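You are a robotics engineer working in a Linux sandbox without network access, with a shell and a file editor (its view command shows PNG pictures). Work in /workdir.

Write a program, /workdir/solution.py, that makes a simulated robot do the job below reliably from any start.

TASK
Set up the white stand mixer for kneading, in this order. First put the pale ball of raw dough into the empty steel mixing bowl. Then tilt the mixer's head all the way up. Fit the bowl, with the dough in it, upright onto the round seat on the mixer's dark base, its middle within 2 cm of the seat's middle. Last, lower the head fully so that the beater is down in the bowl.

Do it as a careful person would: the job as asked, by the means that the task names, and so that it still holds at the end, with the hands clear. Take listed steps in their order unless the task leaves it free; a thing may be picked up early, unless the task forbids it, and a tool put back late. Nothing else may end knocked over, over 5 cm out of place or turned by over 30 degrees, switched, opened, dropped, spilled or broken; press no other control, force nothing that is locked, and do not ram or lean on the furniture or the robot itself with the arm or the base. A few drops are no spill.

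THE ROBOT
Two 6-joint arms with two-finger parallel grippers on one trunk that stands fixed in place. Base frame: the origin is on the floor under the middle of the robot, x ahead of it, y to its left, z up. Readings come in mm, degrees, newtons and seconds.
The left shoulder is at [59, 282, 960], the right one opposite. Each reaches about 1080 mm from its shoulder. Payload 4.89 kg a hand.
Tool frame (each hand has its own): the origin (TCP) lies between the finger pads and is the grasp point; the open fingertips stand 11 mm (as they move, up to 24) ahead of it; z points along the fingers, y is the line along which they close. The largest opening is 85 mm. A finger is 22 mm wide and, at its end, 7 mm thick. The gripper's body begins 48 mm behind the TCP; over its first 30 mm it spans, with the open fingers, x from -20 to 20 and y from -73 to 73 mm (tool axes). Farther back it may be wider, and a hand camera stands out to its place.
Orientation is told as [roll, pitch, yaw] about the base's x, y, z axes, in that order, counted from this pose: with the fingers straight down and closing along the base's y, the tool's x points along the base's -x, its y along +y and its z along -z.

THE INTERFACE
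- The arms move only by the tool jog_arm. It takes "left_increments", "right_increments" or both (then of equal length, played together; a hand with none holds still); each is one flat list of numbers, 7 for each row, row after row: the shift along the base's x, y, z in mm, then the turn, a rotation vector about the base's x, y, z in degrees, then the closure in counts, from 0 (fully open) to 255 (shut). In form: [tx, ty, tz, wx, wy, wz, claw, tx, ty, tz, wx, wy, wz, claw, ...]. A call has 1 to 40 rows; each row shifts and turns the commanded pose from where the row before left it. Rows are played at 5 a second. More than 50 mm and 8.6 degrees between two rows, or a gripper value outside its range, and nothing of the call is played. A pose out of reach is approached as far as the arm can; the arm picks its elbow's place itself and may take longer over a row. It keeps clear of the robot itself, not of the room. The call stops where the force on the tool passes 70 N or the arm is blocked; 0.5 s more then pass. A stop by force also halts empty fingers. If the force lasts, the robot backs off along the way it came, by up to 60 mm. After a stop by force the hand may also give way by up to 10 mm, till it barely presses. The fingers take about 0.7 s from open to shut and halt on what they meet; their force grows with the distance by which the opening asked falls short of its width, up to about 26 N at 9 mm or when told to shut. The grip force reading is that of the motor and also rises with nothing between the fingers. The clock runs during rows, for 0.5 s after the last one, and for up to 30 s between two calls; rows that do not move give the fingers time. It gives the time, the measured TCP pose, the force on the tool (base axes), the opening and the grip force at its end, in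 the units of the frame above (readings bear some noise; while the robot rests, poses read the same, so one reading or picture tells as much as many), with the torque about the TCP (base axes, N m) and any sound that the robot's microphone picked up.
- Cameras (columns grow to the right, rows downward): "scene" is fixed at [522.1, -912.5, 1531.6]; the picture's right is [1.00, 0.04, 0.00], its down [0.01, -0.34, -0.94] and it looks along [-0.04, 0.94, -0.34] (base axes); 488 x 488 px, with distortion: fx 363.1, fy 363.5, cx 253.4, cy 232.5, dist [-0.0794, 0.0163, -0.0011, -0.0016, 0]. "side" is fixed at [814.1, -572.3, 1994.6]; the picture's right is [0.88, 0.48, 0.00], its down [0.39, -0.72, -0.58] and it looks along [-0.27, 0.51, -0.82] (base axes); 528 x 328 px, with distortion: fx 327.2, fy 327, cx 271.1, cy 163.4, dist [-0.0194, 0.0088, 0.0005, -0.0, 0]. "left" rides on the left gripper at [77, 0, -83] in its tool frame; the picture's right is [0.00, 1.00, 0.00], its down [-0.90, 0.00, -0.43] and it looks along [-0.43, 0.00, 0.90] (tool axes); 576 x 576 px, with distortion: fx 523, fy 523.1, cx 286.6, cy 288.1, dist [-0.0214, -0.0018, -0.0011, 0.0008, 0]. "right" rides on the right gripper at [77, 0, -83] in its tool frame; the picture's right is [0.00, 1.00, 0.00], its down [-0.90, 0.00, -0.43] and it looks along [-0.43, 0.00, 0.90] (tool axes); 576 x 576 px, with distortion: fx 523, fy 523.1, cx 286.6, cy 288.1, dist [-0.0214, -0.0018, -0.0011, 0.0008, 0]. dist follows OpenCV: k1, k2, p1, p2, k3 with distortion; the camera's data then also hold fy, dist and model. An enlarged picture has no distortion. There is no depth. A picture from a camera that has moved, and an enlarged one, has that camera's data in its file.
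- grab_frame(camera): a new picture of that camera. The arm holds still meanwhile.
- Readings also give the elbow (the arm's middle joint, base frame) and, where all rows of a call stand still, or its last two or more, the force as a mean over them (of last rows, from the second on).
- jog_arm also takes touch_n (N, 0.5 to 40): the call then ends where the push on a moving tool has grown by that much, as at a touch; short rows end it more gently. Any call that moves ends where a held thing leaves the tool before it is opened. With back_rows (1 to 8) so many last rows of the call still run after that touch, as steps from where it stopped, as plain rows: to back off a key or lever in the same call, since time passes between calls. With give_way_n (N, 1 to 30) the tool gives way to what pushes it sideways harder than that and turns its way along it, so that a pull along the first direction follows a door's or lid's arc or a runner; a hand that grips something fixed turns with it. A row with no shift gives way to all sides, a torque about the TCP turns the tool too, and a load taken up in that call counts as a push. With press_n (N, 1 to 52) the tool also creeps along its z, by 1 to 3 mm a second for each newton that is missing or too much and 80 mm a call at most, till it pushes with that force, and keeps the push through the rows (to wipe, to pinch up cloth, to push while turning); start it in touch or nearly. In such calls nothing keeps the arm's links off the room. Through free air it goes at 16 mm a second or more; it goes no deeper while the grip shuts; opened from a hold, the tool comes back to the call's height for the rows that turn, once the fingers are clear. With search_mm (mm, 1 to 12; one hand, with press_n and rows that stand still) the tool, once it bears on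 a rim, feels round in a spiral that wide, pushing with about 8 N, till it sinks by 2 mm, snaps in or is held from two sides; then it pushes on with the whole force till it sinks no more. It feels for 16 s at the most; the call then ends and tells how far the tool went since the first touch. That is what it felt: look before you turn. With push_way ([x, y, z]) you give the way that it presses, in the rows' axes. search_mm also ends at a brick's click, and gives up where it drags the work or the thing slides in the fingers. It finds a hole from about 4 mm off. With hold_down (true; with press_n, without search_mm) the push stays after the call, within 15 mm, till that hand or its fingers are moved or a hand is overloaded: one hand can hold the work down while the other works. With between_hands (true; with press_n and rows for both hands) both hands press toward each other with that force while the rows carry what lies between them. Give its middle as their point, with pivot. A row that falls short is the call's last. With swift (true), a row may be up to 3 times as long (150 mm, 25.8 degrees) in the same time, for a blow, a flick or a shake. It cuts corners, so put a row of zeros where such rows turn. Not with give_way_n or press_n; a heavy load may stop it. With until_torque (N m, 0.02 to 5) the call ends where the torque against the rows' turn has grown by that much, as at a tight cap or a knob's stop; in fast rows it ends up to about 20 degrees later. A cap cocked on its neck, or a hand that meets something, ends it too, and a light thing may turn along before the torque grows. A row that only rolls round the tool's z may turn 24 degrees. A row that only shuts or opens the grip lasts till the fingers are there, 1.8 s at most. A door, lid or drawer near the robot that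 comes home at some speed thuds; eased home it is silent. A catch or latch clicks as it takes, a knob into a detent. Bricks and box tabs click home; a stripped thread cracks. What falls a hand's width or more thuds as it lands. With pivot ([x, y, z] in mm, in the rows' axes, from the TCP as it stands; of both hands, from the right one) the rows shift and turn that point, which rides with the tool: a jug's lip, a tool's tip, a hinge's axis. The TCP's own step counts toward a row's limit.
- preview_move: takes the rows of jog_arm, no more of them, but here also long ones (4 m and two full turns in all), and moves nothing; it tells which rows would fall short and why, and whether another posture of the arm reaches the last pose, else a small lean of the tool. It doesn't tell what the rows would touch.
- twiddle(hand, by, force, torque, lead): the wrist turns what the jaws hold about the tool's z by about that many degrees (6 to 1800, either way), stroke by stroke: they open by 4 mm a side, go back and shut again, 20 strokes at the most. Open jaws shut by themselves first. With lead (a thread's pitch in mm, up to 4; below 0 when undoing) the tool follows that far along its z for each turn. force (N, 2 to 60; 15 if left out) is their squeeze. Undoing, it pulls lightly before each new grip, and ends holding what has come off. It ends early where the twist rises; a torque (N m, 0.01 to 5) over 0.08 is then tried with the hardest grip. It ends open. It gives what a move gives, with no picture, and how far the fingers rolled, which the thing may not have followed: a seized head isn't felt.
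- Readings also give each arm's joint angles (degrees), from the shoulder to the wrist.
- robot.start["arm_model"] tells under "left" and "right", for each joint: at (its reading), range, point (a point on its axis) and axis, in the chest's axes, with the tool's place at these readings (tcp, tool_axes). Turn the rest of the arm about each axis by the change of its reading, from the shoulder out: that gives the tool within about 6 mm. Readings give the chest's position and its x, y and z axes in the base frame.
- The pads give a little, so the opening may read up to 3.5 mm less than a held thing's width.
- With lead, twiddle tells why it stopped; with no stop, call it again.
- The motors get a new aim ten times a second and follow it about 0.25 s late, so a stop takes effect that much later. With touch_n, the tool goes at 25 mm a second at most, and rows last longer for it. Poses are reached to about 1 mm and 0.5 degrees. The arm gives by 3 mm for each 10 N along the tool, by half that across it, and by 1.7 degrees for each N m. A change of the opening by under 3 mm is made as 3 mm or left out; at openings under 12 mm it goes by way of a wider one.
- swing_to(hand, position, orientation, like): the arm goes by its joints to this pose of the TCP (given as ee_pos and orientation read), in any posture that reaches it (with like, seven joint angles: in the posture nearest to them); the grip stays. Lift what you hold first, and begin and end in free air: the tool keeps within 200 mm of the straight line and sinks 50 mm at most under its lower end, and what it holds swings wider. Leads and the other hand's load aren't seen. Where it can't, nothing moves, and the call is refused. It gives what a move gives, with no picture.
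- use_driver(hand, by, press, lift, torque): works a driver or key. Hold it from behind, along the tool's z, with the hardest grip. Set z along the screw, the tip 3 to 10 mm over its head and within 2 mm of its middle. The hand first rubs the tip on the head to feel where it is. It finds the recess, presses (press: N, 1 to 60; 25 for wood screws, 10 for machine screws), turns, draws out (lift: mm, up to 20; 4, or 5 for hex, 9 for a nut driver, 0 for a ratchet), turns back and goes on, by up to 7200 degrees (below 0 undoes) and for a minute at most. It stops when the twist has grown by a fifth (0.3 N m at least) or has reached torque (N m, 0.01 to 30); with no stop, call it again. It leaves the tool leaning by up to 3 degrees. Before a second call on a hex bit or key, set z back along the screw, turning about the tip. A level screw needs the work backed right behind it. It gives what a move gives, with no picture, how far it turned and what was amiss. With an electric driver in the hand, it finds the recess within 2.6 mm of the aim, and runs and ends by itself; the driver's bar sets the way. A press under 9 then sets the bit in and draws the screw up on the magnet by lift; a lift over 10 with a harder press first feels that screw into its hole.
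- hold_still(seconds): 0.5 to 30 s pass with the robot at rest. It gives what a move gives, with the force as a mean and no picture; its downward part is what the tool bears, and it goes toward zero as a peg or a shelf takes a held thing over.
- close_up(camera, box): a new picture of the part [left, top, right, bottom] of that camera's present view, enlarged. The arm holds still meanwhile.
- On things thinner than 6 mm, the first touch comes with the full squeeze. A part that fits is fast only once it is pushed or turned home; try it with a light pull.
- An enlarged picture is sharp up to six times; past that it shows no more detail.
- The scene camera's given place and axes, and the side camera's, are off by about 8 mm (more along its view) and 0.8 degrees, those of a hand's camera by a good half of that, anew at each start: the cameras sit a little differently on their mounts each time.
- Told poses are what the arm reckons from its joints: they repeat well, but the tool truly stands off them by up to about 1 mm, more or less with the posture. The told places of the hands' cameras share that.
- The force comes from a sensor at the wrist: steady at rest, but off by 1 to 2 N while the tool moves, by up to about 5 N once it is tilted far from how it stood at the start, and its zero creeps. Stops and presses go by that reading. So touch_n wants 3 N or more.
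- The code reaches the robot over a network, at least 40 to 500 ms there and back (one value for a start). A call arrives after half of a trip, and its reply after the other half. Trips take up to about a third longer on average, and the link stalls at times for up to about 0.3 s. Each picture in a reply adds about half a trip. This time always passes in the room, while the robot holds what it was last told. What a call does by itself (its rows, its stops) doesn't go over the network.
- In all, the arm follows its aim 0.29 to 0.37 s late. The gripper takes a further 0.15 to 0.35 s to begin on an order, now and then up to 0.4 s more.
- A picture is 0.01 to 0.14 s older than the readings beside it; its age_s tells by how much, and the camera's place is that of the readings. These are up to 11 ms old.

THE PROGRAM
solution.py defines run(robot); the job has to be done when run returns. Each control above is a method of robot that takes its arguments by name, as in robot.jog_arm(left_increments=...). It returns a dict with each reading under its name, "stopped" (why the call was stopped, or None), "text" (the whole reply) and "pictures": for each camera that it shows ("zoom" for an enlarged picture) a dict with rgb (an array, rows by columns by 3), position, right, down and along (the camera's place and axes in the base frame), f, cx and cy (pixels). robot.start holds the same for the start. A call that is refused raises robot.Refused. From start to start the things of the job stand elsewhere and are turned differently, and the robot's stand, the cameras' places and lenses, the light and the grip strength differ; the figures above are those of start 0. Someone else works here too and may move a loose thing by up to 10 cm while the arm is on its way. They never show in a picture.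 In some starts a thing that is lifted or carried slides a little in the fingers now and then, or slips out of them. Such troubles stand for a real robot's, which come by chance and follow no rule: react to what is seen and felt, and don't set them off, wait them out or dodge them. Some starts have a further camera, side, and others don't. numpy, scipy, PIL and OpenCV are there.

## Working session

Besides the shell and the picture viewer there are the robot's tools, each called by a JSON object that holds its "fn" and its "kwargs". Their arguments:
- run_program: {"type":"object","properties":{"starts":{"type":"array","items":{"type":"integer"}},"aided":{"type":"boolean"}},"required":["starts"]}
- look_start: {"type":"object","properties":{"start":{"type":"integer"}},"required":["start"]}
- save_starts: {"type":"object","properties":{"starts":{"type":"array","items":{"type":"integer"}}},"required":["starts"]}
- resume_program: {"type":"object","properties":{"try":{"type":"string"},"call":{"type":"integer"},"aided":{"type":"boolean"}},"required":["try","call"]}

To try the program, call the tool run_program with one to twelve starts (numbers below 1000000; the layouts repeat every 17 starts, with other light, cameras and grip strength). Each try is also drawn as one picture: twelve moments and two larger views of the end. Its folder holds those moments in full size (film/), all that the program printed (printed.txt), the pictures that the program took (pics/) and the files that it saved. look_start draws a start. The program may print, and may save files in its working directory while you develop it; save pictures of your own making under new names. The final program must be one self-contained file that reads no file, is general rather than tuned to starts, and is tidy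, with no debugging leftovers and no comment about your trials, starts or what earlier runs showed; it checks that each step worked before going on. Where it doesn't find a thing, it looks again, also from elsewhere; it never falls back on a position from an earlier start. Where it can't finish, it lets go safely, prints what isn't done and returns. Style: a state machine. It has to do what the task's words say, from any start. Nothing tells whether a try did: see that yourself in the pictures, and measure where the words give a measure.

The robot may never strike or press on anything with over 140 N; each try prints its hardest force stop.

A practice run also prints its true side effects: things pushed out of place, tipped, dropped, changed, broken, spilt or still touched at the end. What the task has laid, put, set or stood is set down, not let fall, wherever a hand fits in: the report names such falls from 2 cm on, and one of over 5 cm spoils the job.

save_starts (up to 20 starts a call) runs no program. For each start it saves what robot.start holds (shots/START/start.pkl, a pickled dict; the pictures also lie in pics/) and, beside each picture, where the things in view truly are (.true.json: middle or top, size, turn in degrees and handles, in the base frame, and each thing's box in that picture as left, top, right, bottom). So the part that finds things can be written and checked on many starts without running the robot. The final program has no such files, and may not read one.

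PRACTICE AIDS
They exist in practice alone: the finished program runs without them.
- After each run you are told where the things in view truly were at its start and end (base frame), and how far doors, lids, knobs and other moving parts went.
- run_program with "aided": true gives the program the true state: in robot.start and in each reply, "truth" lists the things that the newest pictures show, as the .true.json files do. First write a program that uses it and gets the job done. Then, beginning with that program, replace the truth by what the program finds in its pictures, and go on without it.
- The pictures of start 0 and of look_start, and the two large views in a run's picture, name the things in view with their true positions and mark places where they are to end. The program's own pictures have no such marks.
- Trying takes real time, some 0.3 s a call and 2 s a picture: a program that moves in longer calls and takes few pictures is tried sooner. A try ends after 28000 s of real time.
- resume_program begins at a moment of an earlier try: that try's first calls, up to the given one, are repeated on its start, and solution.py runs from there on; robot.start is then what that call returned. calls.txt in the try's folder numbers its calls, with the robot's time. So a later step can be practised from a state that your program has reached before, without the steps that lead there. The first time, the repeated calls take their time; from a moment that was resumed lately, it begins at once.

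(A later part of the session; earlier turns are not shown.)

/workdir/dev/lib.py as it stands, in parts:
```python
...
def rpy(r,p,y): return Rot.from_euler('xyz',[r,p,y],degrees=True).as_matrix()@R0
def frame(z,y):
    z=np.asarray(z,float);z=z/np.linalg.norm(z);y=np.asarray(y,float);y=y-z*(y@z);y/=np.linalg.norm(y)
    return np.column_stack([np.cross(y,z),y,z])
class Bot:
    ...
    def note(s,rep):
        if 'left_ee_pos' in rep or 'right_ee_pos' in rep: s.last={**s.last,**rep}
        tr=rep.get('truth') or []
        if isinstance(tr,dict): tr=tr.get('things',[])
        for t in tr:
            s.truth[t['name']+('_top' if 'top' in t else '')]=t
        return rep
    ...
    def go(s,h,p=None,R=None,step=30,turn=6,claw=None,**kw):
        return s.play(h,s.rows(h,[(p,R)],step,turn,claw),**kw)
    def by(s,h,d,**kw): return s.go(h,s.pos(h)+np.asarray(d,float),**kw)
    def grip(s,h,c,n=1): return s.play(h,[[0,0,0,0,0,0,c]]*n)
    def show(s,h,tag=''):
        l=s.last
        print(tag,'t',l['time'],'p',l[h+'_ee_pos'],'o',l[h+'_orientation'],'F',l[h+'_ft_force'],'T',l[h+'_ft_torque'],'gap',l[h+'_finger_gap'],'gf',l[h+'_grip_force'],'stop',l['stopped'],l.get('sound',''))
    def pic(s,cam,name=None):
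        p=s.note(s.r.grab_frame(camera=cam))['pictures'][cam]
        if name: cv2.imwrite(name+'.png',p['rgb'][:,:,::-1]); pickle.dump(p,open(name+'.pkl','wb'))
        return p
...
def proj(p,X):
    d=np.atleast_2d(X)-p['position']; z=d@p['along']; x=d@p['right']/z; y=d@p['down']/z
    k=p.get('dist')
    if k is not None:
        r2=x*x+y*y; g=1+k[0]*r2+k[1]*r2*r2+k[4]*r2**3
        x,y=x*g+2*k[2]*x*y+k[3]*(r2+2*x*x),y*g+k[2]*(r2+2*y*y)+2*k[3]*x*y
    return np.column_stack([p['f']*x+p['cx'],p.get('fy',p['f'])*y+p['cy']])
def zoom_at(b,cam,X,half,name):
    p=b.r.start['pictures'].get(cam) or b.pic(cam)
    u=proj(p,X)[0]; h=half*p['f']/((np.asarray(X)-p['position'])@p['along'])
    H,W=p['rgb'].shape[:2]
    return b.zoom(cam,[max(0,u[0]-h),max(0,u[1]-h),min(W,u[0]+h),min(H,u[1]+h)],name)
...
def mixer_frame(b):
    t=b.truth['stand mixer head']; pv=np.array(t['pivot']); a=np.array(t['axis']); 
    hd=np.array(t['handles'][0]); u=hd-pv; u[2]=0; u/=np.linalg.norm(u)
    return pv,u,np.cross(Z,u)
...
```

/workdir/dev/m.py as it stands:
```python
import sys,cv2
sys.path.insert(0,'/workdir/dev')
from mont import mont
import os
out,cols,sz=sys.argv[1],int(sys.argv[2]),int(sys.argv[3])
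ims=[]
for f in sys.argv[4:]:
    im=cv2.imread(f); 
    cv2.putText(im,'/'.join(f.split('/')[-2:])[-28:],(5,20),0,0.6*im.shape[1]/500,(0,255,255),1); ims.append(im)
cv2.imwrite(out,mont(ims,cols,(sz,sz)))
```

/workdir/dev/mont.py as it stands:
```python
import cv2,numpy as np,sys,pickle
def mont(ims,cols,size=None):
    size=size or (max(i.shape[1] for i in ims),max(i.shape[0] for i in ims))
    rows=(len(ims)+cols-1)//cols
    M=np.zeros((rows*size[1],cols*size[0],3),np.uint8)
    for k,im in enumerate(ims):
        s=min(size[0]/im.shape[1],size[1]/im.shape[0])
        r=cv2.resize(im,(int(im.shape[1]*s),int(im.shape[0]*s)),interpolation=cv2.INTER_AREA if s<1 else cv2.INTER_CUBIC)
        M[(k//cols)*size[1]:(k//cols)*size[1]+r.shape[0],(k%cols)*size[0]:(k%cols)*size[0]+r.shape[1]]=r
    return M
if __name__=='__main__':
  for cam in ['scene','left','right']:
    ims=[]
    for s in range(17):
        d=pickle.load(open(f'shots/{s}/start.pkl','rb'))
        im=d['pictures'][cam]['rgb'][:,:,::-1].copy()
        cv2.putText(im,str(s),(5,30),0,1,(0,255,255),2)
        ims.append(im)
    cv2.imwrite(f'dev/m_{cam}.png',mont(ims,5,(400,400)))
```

{"fn": "run_program", "kwargs": {"starts": [10], "aided": true}}

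```text
start 10: the program ran to its end; ended at 72 s after 59 calls; force stops 4, the hardest at 100 N; side effects: none; picture: runs/003_start10/film.png
truly, at the start (base frame, mm): ball of dough middle [680.0, -400.0, 929.0]; mixer bowl top [626.0, 170.0, 916.0], turned 0.0 degrees; stand mixer head middle [948.0, -111.0, 1196.0], turned to -0.0 degrees (shut 0.0, open 50.0); mixer bowl middle [644.0, 170.0, 985.0], turned 0.0 degrees; stand mixer middle [937.0, -112.0, 1022.0], turned -87.0 degrees; kettle lid middle [819.0, 435.0, 1125.0], turned to -0.0 degrees (shut 0.0, open 82.0); kettle switch middle [721.0, 383.0, 948.0], turned to 0.0 degrees (shut 0.0, open 14.0); kettle middle [818.0, 407.0, 1024.0], turned -90.0 degrees; stand mixer beater middle [867.0, -116.0, 1041.0], turned to 0.0 degrees (shut 0.0, open 180.0)
truly, at the end (base frame, mm): ball of dough middle [680.0, -400.0, 929.0]; mixer bowl top [626.0, 170.0, 916.0], turned 0.0 degrees; stand mixer head middle [998.0, -114.0, 1272.0], turned to 50.0 degrees (shut 0.0, open 50.0); mixer bowl middle [644.0, 170.0, 985.0], turned 0.0 degrees; stand mixer middle [902.0, -112.0, 1022.0], turned -91.0 degrees; stand mixer beater middle [828.0, -110.0, 1234.0], turned to -0.2 degrees (shut 0.0, open 180.0); kettle lid middle [819.0, 435.0, 1125.0], turned to -0.0 degrees (shut 0.0, open 82.0); kettle switch middle [721.0, 383.0, 948.0], turned to 0.0 degrees (shut 0.0, open 14.0)
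truly, parts that move: stand mixer head turns from 0 (shut) to 50 (open) degrees: -0 at the start, -0 to 50 on the way, 50 at the end; kettle lid turns from 0 (shut) to 82 (open) degrees: -0 at the start, -0 to -0 on the way, -0 at the end; kettle switch turns from 0 (shut) to 14 (open) degrees: 0 at the start, 0 to 0 on the way, 0 at the end; stand mixer beater turns from 0 (shut) to 180 (open) degrees: 0 at the start, -0.2 to 0 on the way, -0.2 at the end; top oven counter drawer slides from 0 (shut) to 475 (open) mm: 0 at the start, 0 to 0 on the way, 0 at the end; stand mixer speed dial turns from 0 (shut) to 120 (open) degrees: 0 at the start, 0 to 0 on the way, 0 at the end
] T [-0.03, 0.91, -0.35] gap 10.5 gf 24.7 stop None 
    30.6 [933.0, -113.0, 1026.0]
35 t 49.9 p [852.7, -116.9, 1371.2] o [64.1, 0.7, -88.3] F [-8.0, -0.5, 0.2] T [0.1, -0.19, -0.08] gap 10.5 gf 24.5 stop stopped in row 4 (right hand): the force on the tool passed its limit at 100 N (the readings are from after the stop); the commanded pose is now the measured one 
    38.1 [919.0, -117.0, 1022.0]
40 t 51.5 p [865.3, -116.4, 1385.1] o [63.2, 0.8, -89.0] F [-36.7, -4.7, 2.7] T [0.09, 0.53, -0.47] gap 10.5 gf 24.1 stop None 
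    42.2 [915.0, -116.0, 1022.0]
45 t 53.4 p [891.4, -115.7, 1407.0] o [64.1, 0.9, -89.4] F [-45.0, -7.4, 18.0] T [0.03, 0.49, -0.69] gap 10.5 gf 24.3 stop None 
    49.7 [908.0, -116.0, 1022.0]
48 t 54.6 p [892.8, -115.6, 1407.8] o [63.9, 0.7, -89.7] F [-17.6, -5.2, 1.1] T [0.05, -0.06, -0.05] gap 10.5 gf 24.7 stop stopped in row 3 (right hand): the force on the tool passed its limit at 92 N (the readings are from after the stop); the commanded pose is now the measured one 
    50.0 [908.0, -116.0, 1022.0]
50 t 56.3 p [893.9, -113.4, 1408.7] o [63.4, 0.5, -90.5] F [-15.8, -6.3, -2.4] T [0.08, -0.17, 0.01] gap 10.5 gf 24.3 stop stopped in row 4 (right hand): the force on the tool passed its limit at 88 N (the readings are from after the stop); the commanded pose is now the measured one 
    50.0 [907.0, -114.0, 1023.0]
51 t 58.0 p [897.0, -111.0, 1411.1] o [62.3, 0.5, -91.3] F [-15.6, -4.9, -2.0] T [0.21, -0.1, 0.03] gap 10.8 gf 24.7 stop stopped in row 5 (right hand): the force on the tool passed its limit at 94 N (the readings are from after the stop); the commanded pose is now the measured one 
    50.0 [904.0, -112.0, 1025.0]
 t 60.1 p [894.1, -110.5, 1412.0] o [62.3, 0.3, -91.5] F [-7.9, 0.3, 3.0] T [-0.01, 0.12, -0.08] gap 43.5 gf 1.6 stop None 
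 t 61.7 p [810.1, -114.6, 1450.8] o [62.3, 0.4, -91.0] F [-1.0, 0.7, 0.2] T [0.0, -0.05, -0.08] gap 41.2 gf 0.0 stop None 
    {'name': 'stand mixer head', 'centre': [998.0, -114.0, 1272.0], 'handles': [[886.0, -112.0, 1409.0]], 'moves': 'turns', 'axis': [0.02, 1.0, 0.0], 'pivot': [1036.0, -115.0, 1142.0], 'now': 50.0, 'shut_open': [0.0, 50.0]}
 t 66.7 p [573.5, -335.8, 1391.9] o [-0.3, -43.0, 34.3] F [-1.5, 1.1, 0.5] T [-0.07, -0.09, -0.15] gap 41.2 gf 0.0 stop None 
    {'name': 'stand mixer head', 'centre': [998.0, -114.0, 1272.0], 'handles': [[886.0, -112.0, 1409.0]], 'moves': 'turns', 'axis': [0.02, 1.0, 0.0], 'pivot': [1036.0, -115.0, 1142.0], 'now': 50.0, 'shut_open': [0.0, 50.0]}
```

```bash
cd /workdir; cut -c1-210 runs/003_start10/printed.txt | head -42; cd runs/003_start10;  python3 ../../dev/m.py /workdir/dev/v.png 4 480 b1.png b2.png m0.png m1.png m2.png m3.png m3_z.png m4.png m4_z.png m5.png m5_z.png h1.png h2.png h3.png m6.png
```

```text
 t 1.8 p [426.4, 190.8, 1272.0] o [0.1, -16.1, -5.8] F [0.1, -0.6, 0.4] T [0.09, 0.03, 0.01] gap 85.2 gf 0.0 stop None 
 t 4.0 p [475.0, 268.1, 1109.1] o [-0.1, -41.7, -33.1] F [0.3, -1.0, 1.7] T [0.24, 0.1, 0.06] gap 85.2 gf 0.0 stop None 
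 t 7.7 p [484.0, 257.8, 1486.8] o [0.0, -13.7, -26.3] F [0.1, -0.1, 0.4] T [0.01, 0.01, -0.01] gap 85.2 gf 0.0 stop None 
 t 10.1 p [642.0, 185.5, 1461.9] o [-0.1, -23.3, -46.8] F [-0.2, -0.2, 0.8] T [0.08, -0.03, 0.02] gap 85.2 gf 0.1 stop None 
 t 15.8 p [489.9, -238.2, 1483.2] o [-0.2, -10.8, 7.3] F [-0.8, 0.3, -0.2] T [-0.03, -0.1, -0.02] gap 85.2 gf 0.0 stop None 
 t 17.0 p [530.0, -219.8, 1475.1] o [-0.1, -9.8, 6.8] F [-0.7, 0.6, 0.1] T [-0.09, -0.1, -0.01] gap 85.2 gf 0.0 stop None 
 t 20.2 p [542.1, -130.3, 1208.1] o [0.2, -51.4, 2.5] F [-1.3, 0.3, 0.8] T [0.01, -0.03, -0.01] gap 85.2 gf 0.1 stop None 
 t 23.2 p [675.4, -364.7, 1248.3] o [0.4, -46.3, 47.7] F [-1.4, 1.1, 0.8] T [-0.12, -0.05, -0.16] gap 85.2 gf 0.0 stop None 
R [[-0.1  0.4  0.9]
 [ 1.   0.   0. ]
 [ 0.   0.9 -0.4]]
 t 29.8 p [663.2, -126.0, 1248.3] o [64.9, 0.3, -86.7] F [-1.9, 0.1, 0.8] T [0.02, -0.02, 0.0] gap 42.0 gf 0.0 stop None 
 t 35.5 p [767.1, -121.5, 1199.1] o [65.2, -0.1, -87.1] F [-2.4, 0.3, 0.0] T [0.0, -0.08, -0.05] gap 41.5 gf 0.2 stop stopped in row 12 (right hand): the force on the tool changed by as much as was asked; the c
 t 37.1 p [767.4, -121.5, 1200.0] o [65.2, -0.5, -87.0] F [-1.1, 0.1, 2.5] T [-0.22, -0.11, 0.06] gap 10.8 gf 25.0 stop None 
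2 t 38.4 p [768.3, -121.5, 1204.7] o [64.5, -0.6, -86.9] F [-18.3, -3.1, -7.3] T [-0.23, 0.01, 0.06] gap 10.8 gf 25.0 stop None 
    0.9 [937.0, -112.0, 1022.0]
5 t 39.8 p [774.5, -121.0, 1228.1] o [64.9, -0.5, -87.0] F [-20.9, -5.6, -2.0] T [-0.21, -0.06, 0.0] gap 10.8 gf 25.1 stop None 
    5.5 [937.0, -112.0, 1022.0]
10 t 41.3 p [785.1, -119.7, 1250.9] o [65.1, -0.4, -87.0] F [-22.6, -3.8, 0.7] T [-0.16, -0.11, -0.02] gap 10.5 gf 25.2 stop None 
    10.2 [937.0, -112.0, 1022.0]
15 t 42.9 p [796.2, -119.0, 1275.1] o [65.2, -0.3, -87.1] F [-20.3, -3.2, 1.3] T [-0.11, -0.11, -0.03] gap 10.5 gf 25.2 stop None 
    15.2 [937.0, -112.0, 1022.0]
20 t 44.6 p [808.9, -118.3, 1297.6] o [65.2, -0.2, -87.1] F [-18.3, 0.0, 2.0] T [-0.06, -0.08, -0.04] gap 10.5 gf 25.1 stop None 
    20.1 [937.0, -112.0, 1022.0]
25 t 46.3 p [821.2, -117.8, 1313.8] o [64.6, -0.2, -87.0] F [-29.9, 0.0, -12.5] T [0.02, -0.1, -0.04] gap 10.5 gf 24.8 stop None 
    23.8 [937.0, -112.0, 1022.0]
30 t 48.1 p [830.8, -115.4, 1343.5] o [62.9, -0.1, -87.3] F [-47.4, 1.4, -10.8] T [-0.03, 0.91, -0.35] gap 10.5 gf 24.7 stop None 
    30.6 [933.0, -113.0, 1026.0]
35 t 49.9 p [852.7, -116.9, 1371.2] o [64.1, 0.7, -88.3] F [-8.0, -0.5, 0.2] T [0.1, -0.19, -0.08] gap 10.5 gf 24.5 stop stopped in row 4 (right hand): the force on the tool passed its limit at 100 N (the readi
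    38.1 [919.0, -117.0, 1022.0]
40 t 51.5 p [865.3, -116.4, 1385.1] o [63.2, 0.8, -89.0] F [-36.7, -4.7, 2.7] T [0.09, 0.53, -0.47] gap 10.5 gf 24.1 stop None 
    42.2 [915.0, -116.0, 1022.0]
45 t 53.4 p [891.4, -115.7, 1407.0] o [64.1, 0.9, -89.4] F [-45.0, -7.4, 18.0] T [0.03, 0.49, -0.69] gap 10.5 gf 24.3 stop None 
    49.7 [908.0, -116.0, 1022.0]
48 t 54.6 p [892.8, -115.6, 1407.8] o [63.9, 0.7, -89.7] F [-17.6, -5.2, 1.1] T [0.05, -0.06, -0.05] gap 10.5 gf 24.7 stop stopped in row 3 (right hand): the force on the tool passed its limit at 92 N (the read
    50.0 [908.0, -116.0, 1022.0]
50 t 56.3 p [893.9, -113.4, 1408.7] o [63.4, 0.5, -90.5] F [-15.8, -6.3, -2.4] T [0.08, -0.17, 0.01] gap 10.5 gf 24.3 stop stopped in row 4 (right hand): the force on the tool passed its limit at 88 N (the read
    50.0 [907.0, -114.0, 1023.0]
51 t 58.0 p [897.0, -111.0, 1411.1] o [62.3, 0.5, -91.3] F [-15.6, -4.9, -2.0] T [0.21, -0.1, 0.03] gap 10.8 gf 24.7 stop stopped in row 5 (right hand): the force on the tool passed its limit at 94 N (the readi
    50.0 [904.0, -112.0, 1025.0]
 t 60.1 p [894.1, -110.5, 1412.0] o [62.3, 0.3, -91.5] F [-7.9, 0.3, 3.0] T [-0.01, 0.12, -0.08] gap 43.5 gf 1.6 stop None 
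 t 61.7 p [810.1, -114.6, 1450.8] o [62.3, 0.4, -91.0] F [-1.0, 0.7, 0.2] T [0.0, -0.05, -0.08] gap 41.2 gf 0.0 stop None 
```

View /workdir/dev/v.png

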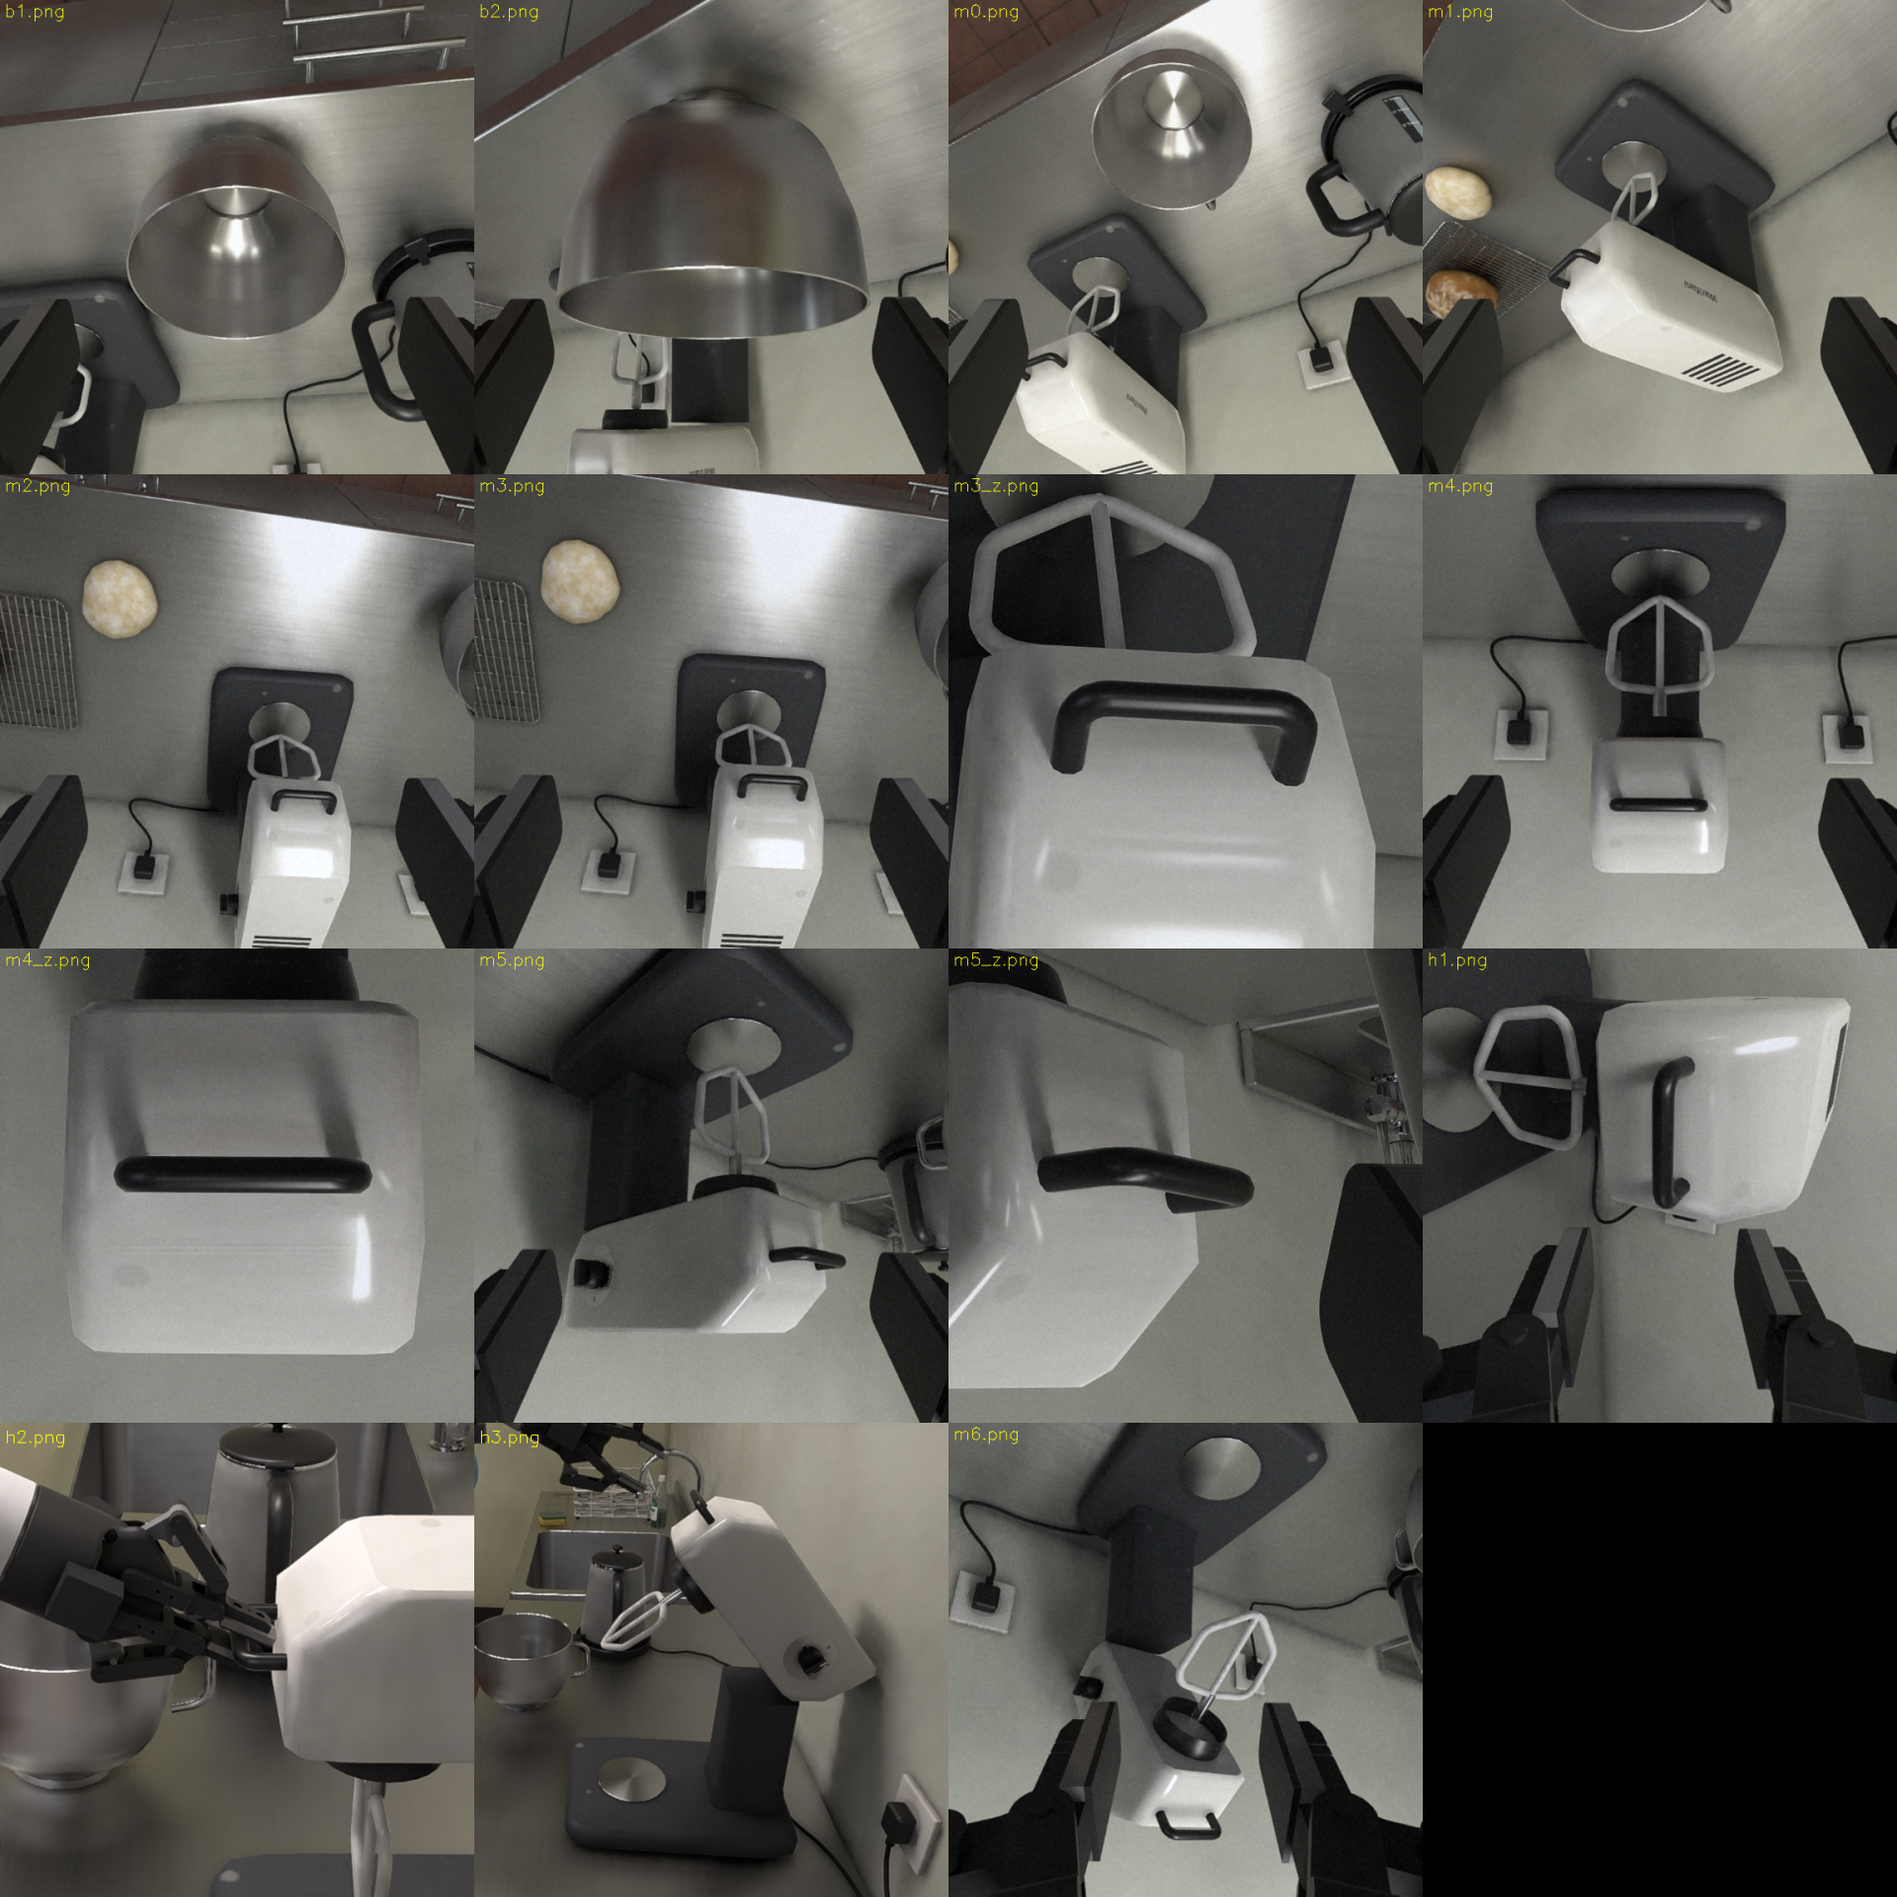

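```bash
cd /workdir; cat > dev/geo.py <<'E'
import sys; sys.path.insert(0,'/workdir/dev')
from lib import *
from mont import mont
def ortho(p,O,a,b,ra,rb,s=1.5,grid=50):
    A,B=np.meshgrid(np.arange(ra[0],ra[1],1/s),np.arange(rb[1],rb[0],-1/s))
    X=O+A.reshape(-1,1)*a+B.reshape(-1,1)*b
    uv=proj(p,X).astype(np.float32)
    im=cv2.remap(p['rgb'][:,:,::-1].copy(),uv[:,0].reshape(A.shape),uv[:,1].reshape(A.shape),cv2.INTER_CUBIC)
    im=(255*(im/255.)**0.6).astype(np.uint8)
    o=im.copy()
    for x in range(int(np.ceil(ra[0]/grid))*grid,ra[1],grid):
        c=int((x-ra[0])*s); cv2.line(o,(c,0),(c,im.shape[0]),(0,255,0),1); cv2.putText(im,str(x),(c+2,12),0,.4,(0,0,255))
    for y in range(int(np.ceil(rb[0]/grid))*grid,rb[1],grid):
        c=int((rb[1]-y)*s); cv2.line(o,(0,c),(im.shape[1],c),(0,255,0),1); cv2.putText(im,str(y),(2,c-2),0,.4,(0,0,255))
    return cv2.addWeighted(im,.75,o,.25,0)
L=lambda f: pickle.load(open(f,'rb'))
if __name__=='__main__':
    u=np.array([-301,-16,0.]);u/=np.linalg.norm(u);v=np.cross(Z,u);O=np.array([937,-112,0.])
    r='runs/003_start10/'
    ims=[ortho(L(r+n+'.pkl'),O+Z*950,u,v,(-200,220),(-160,160)) for n in('m1','m3','m4','m5')]
    u0=np.array([-301,-11,0.]);u0/=np.linalg.norm(u0);v0=np.cross(Z,u0);O0=np.array([704,-106,0.])
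    p=L('runs/002_start0/z_mixer.pkl')
    ims.append(ortho(p,O0+v0*62,u0,Z,(-200,220),(950,1270)))
    ims.append(ortho(L(r+'m1.pkl'),O-v*62,u,Z,(-200,220),(950,1270)))
    cv2.imwrite('dev/v.png',mont(ims,3))
E
python3 dev/geo.py
```

```text
(no output)
```

View /workdir/dev/v.png

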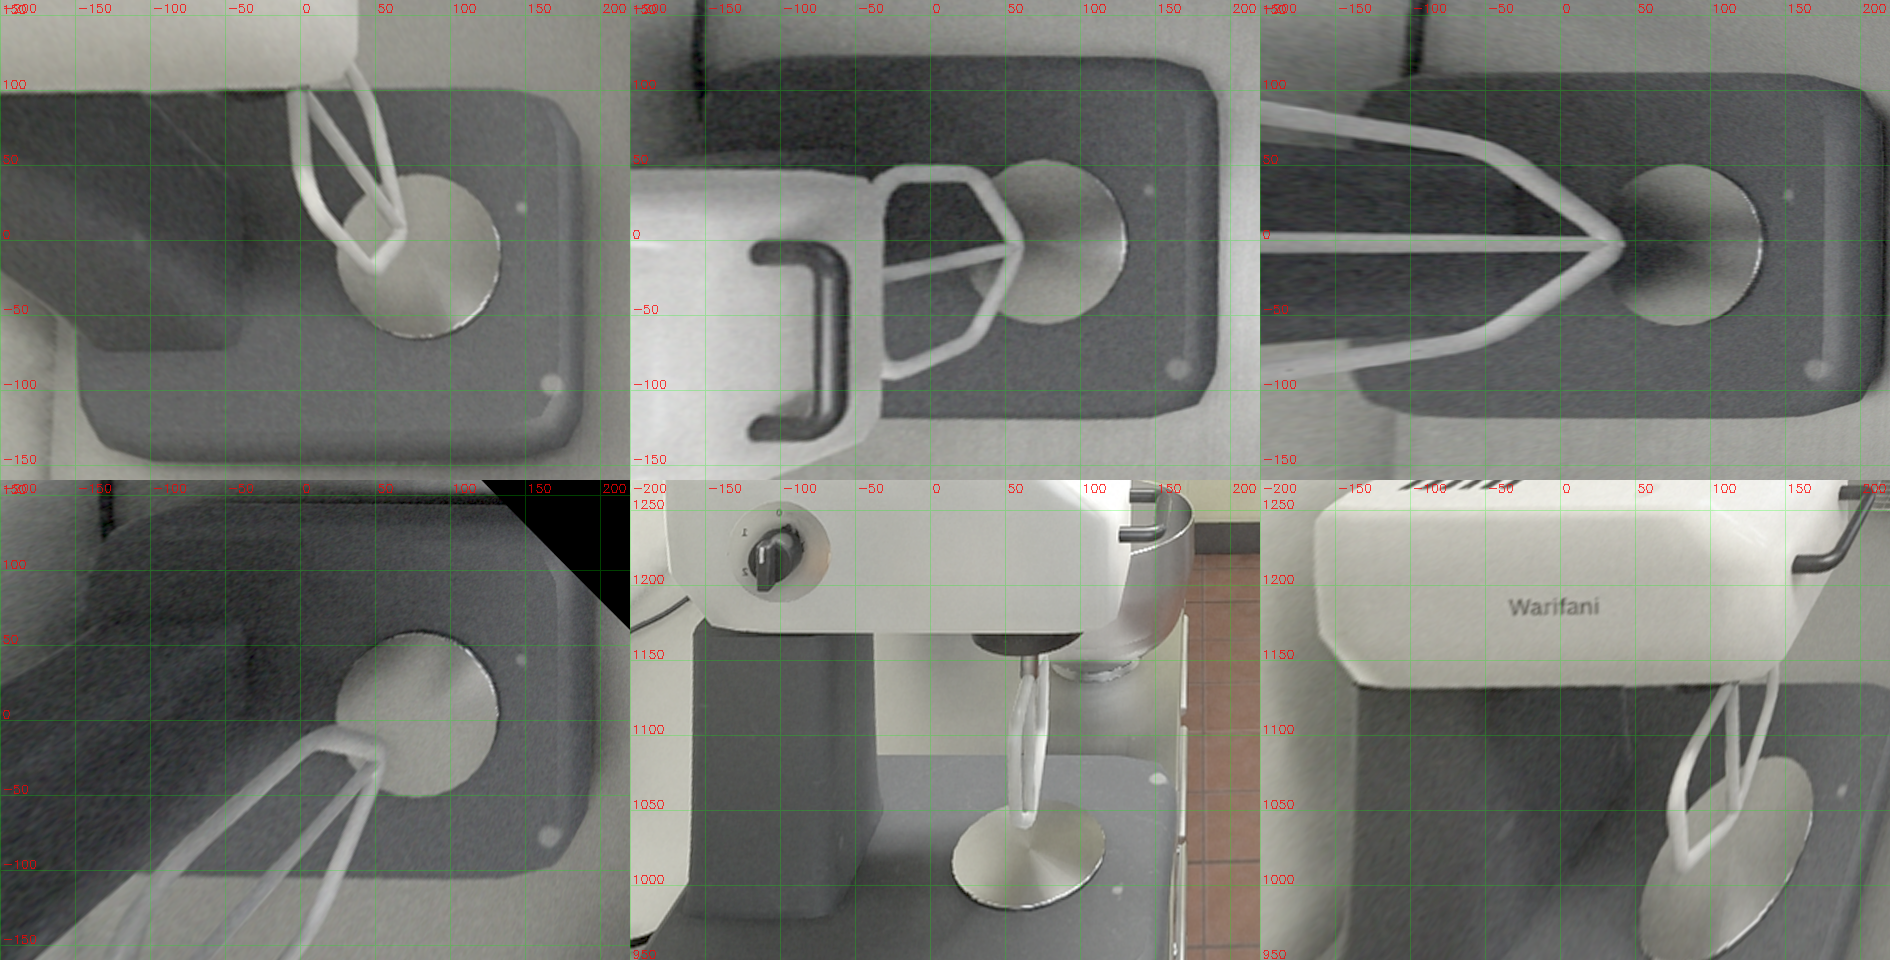

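```bash
cd /workdir; cat > dev/e3.py <<'E'
def run(robot):
    b=Bot(robot)
    pv,u,v=mixer_frame(b); hd=np.array(b.truth['stand mixer head']['handles'][0])
    bowl=np.array(b.truth['mixer bowl_top']['top']); d=np.array(b.truth['ball of dough']['centre'])
    def tr(*n):
        b.pic('scene'); print('    ',[(k,b.truth[k].get('centre'),b.truth[k].get('tilt'),b.truth[k].get('now'),b.truth[k].get('yaw')) for k in n])
    h='right'
    # dough
    b.go(h,[d[0],d[1],1050]); b.go(h,[d[0],d[1],932],step=10);b.show(h)
    b.grip(h,200);b.show(h)
    b.go(h,[d[0],d[1],1000],step=10);b.show(h)
    b.go('left',[450,450,1300])
    b.go(h,[600,-200,1160]);b.go(h,[bowl[0],bowl[1],1160]);b.show(h)
    for z in (1060,1020,1000,990,980,970,960):
        b.go(h,[bowl[0],bowl[1],z],step=10);b.show(h,z);tr('ball of dough','mixer bowl')
        if b.last['right_ft_force'][2]>0: break
    b.grip(h,120);b.show(h);b.grip(h,70);b.show(h)
    b.go(h,[bowl[0],bowl[1],1200],step=15);b.show(h);tr('ball of dough','mixer bowl');b.pic(h,'inbowl')
    b.go(h,[550,-250,1280])
    # bowl
    h='left'
    R=rpy(0,0,0)
    g=np.array([bowl[0],bowl[1]+99,1040.])
    b.go(h,g+[0,0,120],R,claw=130); b.go(h,g,R,step=10,touch_n=8);b.show(h,'rim')
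    b.grip(h,255);b.show(h)
    for i in range(6):
        b.by(h,[0,0,10],step=5);b.show(h);tr('mixer bowl')
    zoom_at(b,'scene',bowl+[0,40,150],200,'bowl_up')
    b.note(robot.hold_still(seconds=5));b.show(h);tr('mixer bowl')
    b.by(h,[0,0,-70],step=5,touch_n=5);b.show(h);tr('mixer bowl')
    b.grip(h,130);b.by(h,[0,0,150]);tr('mixer bowl')
    b.go(h,[450,450,1300])
    # pull
    h='right'
    def tool(pitch): return frame(-u*math.cos(math.radians(pitch))-Z*math.sin(math.radians(pitch)), Z)
    R=tool(65)
    b.go(h,hd-R[:,2]*100,R,claw=170);b.show(h)
    b.go(h,hd-R[:,2]*2,R,step=10,touch_n=8);b.show(h)
    b.grip(h,255);b.show(h); zoom_at(b,'scene',hd,150,'h2')
    for i in range(10):
        b.by(h,u*5,step=2);b.show(h);tr('stand mixer','stand mixer head')
        if b.last['stopped']: break
    zoom_at(b,'scene',pv+u*150+[0,0,0],300,'h3')
E
cat dev/lib.py dev/e3.py > solution.py
```

```text
(no output)
```

{"fn": "run_program", "kwargs": {"starts": [10], "aided": true}}

```text
start 10: the program ran to its end; ended at 96 s after 72 calls; force stops 0; side effects: mixer was pushed out of place; mixer head is still touched; picture: runs/004_start10/film.png
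truly, at the start (base frame, mm): ball of dough middle [680.0, -400.0, 929.0]; mixer bowl top [626.0, 170.0, 916.0], turned 0.0 degrees; stand mixer head middle [948.0, -111.0, 1196.0], turned to -0.0 degrees (shut 0.0, open 50.0); mixer bowl middle [644.0, 170.0, 985.0], turned 0.0 degrees; stand mixer middle [937.0, -112.0, 1022.0], turned -87.0 degrees; kettle lid middle [819.0, 435.0, 1125.0], turned to -0.0 degrees (shut 0.0, open 82.0); kettle switch middle [721.0, 383.0, 948.0], turned to 0.0 degrees (shut 0.0, open 14.0); kettle middle [818.0, 407.0, 1024.0], turned -90.0 degrees; stand mixer beater middle [867.0, -116.0, 1041.0], turned to 0.0 degrees (shut 0.0, open 180.0)
truly, at the end (base frame, mm): ball of dough middle [626.0, 176.0, 950.0]; mixer bowl top [627.0, 176.0, 916.0], turned 0.0 degrees; stand mixer head middle [912.0, -113.0, 1209.0], turned to -0.0 degrees (shut 0.0, open 50.0); mixer bowl middle [645.0, 176.0, 985.0], turned 0.0 degrees; stand mixer middle [920.0, -113.0, 1035.0], turned -87.0 degrees; stand mixer beater middle [848.0, -117.0, 1047.0], turned to 0.0 degrees (shut 0.0, open 180.0); stand mixer speed dial middle [990.0, -182.0, 1219.0], turned to 0.0 degrees (shut 0.0, open 120.0); kettle lid middle [819.0, 435.0, 1125.0], turned to -0.0 degrees (shut 0.0, open 82.0); kettle switch middle [721.0, 383.0, 948.0], turned to 0.0 degrees (shut 0.0, open 14.0)
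truly, parts that move: stand mixer head turns from 0 (shut) to 50 (open) degrees: -0 at the start, -0 to -0 on the way, -0 at the end; kettle lid turns from 0 (shut) to 82 (open) degrees: -0 at the start, -0 to -0 on the way, -0 at the end; kettle switch turns from 0 (shut) to 14 (open) degrees: 0 at the start, 0 to 0 on the way, 0 at the end; stand mixer beater turns from 0 (shut) to 180 (open) degrees: 0 at the start, 0 to 0 on the way, 0 at the end; stand mixer speed dial turns from 0 (shut) to 120 (open) degrees: 0 at the start, 0 to 0 on the way, 0 at the end; top oven counter drawer slides from 0 (shut) to 475 (open) mm: 0 at the start, 0 to 0 on the way, 0 at the end; second oven counter drawer slides from 0 (shut) to 475 (open) mm: 0 at the start, 0 to 0 on the way, 0 at the end
4, -86.2] F [17.4, 2.9, 2.6] T [-0.2, -0.02, 0.46] gap 10.8 gf 25.2 stop None 
     [('stand mixer', [937.0, -112.0, 1022.0], 0, None, -87.0), ('stand mixer head', [948.0, -111.0, 1196.0], None, -0.0, None)]
 t 84.2 p [771.1, -121.4, 1199.7] o [25.6, -0.3, -86.2] F [34.1, 6.2, 3.7] T [-0.15, -0.07, 0.57] gap 10.8 gf 24.5 stop None 
     [('stand mixer', [937.0, -112.0, 1022.0], 0, None, -87.0), ('stand mixer head', [948.0, -111.0, 1196.0], None, -0.0, None)]
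 t 85.6 p [769.1, -121.7, 1199.6] o [25.8, -0.1, -86.2] F [49.5, 8.9, 5.1] T [-0.13, -0.09, 0.56] gap 10.5 gf 25.3 stop None 
     [('stand mixer', [936.0, -112.0, 1023.0], 0, None, -87.0), ('stand mixer head', [946.0, -111.0, 1197.0], None, -0.0, None)]
 t 87.1 p [764.4, -122.0, 1199.1] o [25.7, -0.1, -86.1] F [49.5, 8.8, 3.6] T [-0.13, -0.02, 0.56] gap 10.5 gf 24.8 stop None 
     [('stand mixer', [935.0, -112.0, 1025.0], 1, None, -87.0), ('stand mixer head', [941.0, -112.0, 1199.0], None, -0.0, None)]
 t 88.6 p [759.2, -122.1, 1198.6] o [25.7, -0.1, -86.1] F [49.4, 8.8, 2.5] T [-0.17, 0.0, 0.54] gap 10.5 gf 25.4 stop None 
     [('stand mixer', [932.0, -112.0, 1027.0], 2, None, -87.0), ('stand mixer head', [936.0, -112.0, 1201.0], None, -0.0, None)]
 t 90.0 p [754.0, -122.4, 1198.3] o [25.7, -0.1, -86.1] F [48.6, 8.0, 0.8] T [-0.1, -0.09, 0.57] gap 10.5 gf 25.1 stop None 
     [('stand mixer', [930.0, -112.0, 1030.0], 3, None, -87.0), ('stand mixer head', [931.0, -112.0, 1204.0], None, -0.0, None)]
 t 91.5 p [748.8, -123.1, 1199.0] o [25.8, -0.2, -86.2] F [47.6, 7.4, 2.4] T [-0.13, -0.14, 0.55] gap 10.8 gf 25.0 stop None 
     [('stand mixer', [928.0, -112.0, 1031.0], 4, None, -87.0), ('stand mixer head', [926.0, -112.0, 1205.0], None, -0.0, None)]
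 t 92.9 p [743.8, -123.9, 1199.6] o [26.0, -0.1, -86.2] F [47.7, 7.0, 2.9] T [-0.11, -0.18, 0.54] gap 10.8 gf 25.1 stop None 
     [('stand mixer', [925.0, -112.0, 1033.0], 5, None, -86.0), ('stand mixer head', [922.0, -112.0, 1206.0], None, -0.0, None)]
 t 94.4 p [738.9, -124.0, 1198.8] o [25.9, -0.2, -86.2] F [47.4, 5.3, 2.2] T [-0.12, -0.19, 0.54] gap 10.8 gf 25.1 stop None 
     [('stand mixer', [923.0, -112.0, 1035.0], 6, None, -86.0), ('stand mixer head', [917.0, -112.0, 1209.0], None, -0.0, None)]
 t 95.8 p [733.5, -124.3, 1200.7] o [26.3, -0.2, -86.2] F [47.0, 5.6, 4.1] T [-0.12, -0.38, 0.53] gap 10.8 gf 24.7 stop None 
     [('stand mixer', [920.0, -113.0, 1035.0], 6, None, -87.0), ('stand mixer head', [912.0, -113.0, 1209.0], None, -0.0, None)]
```

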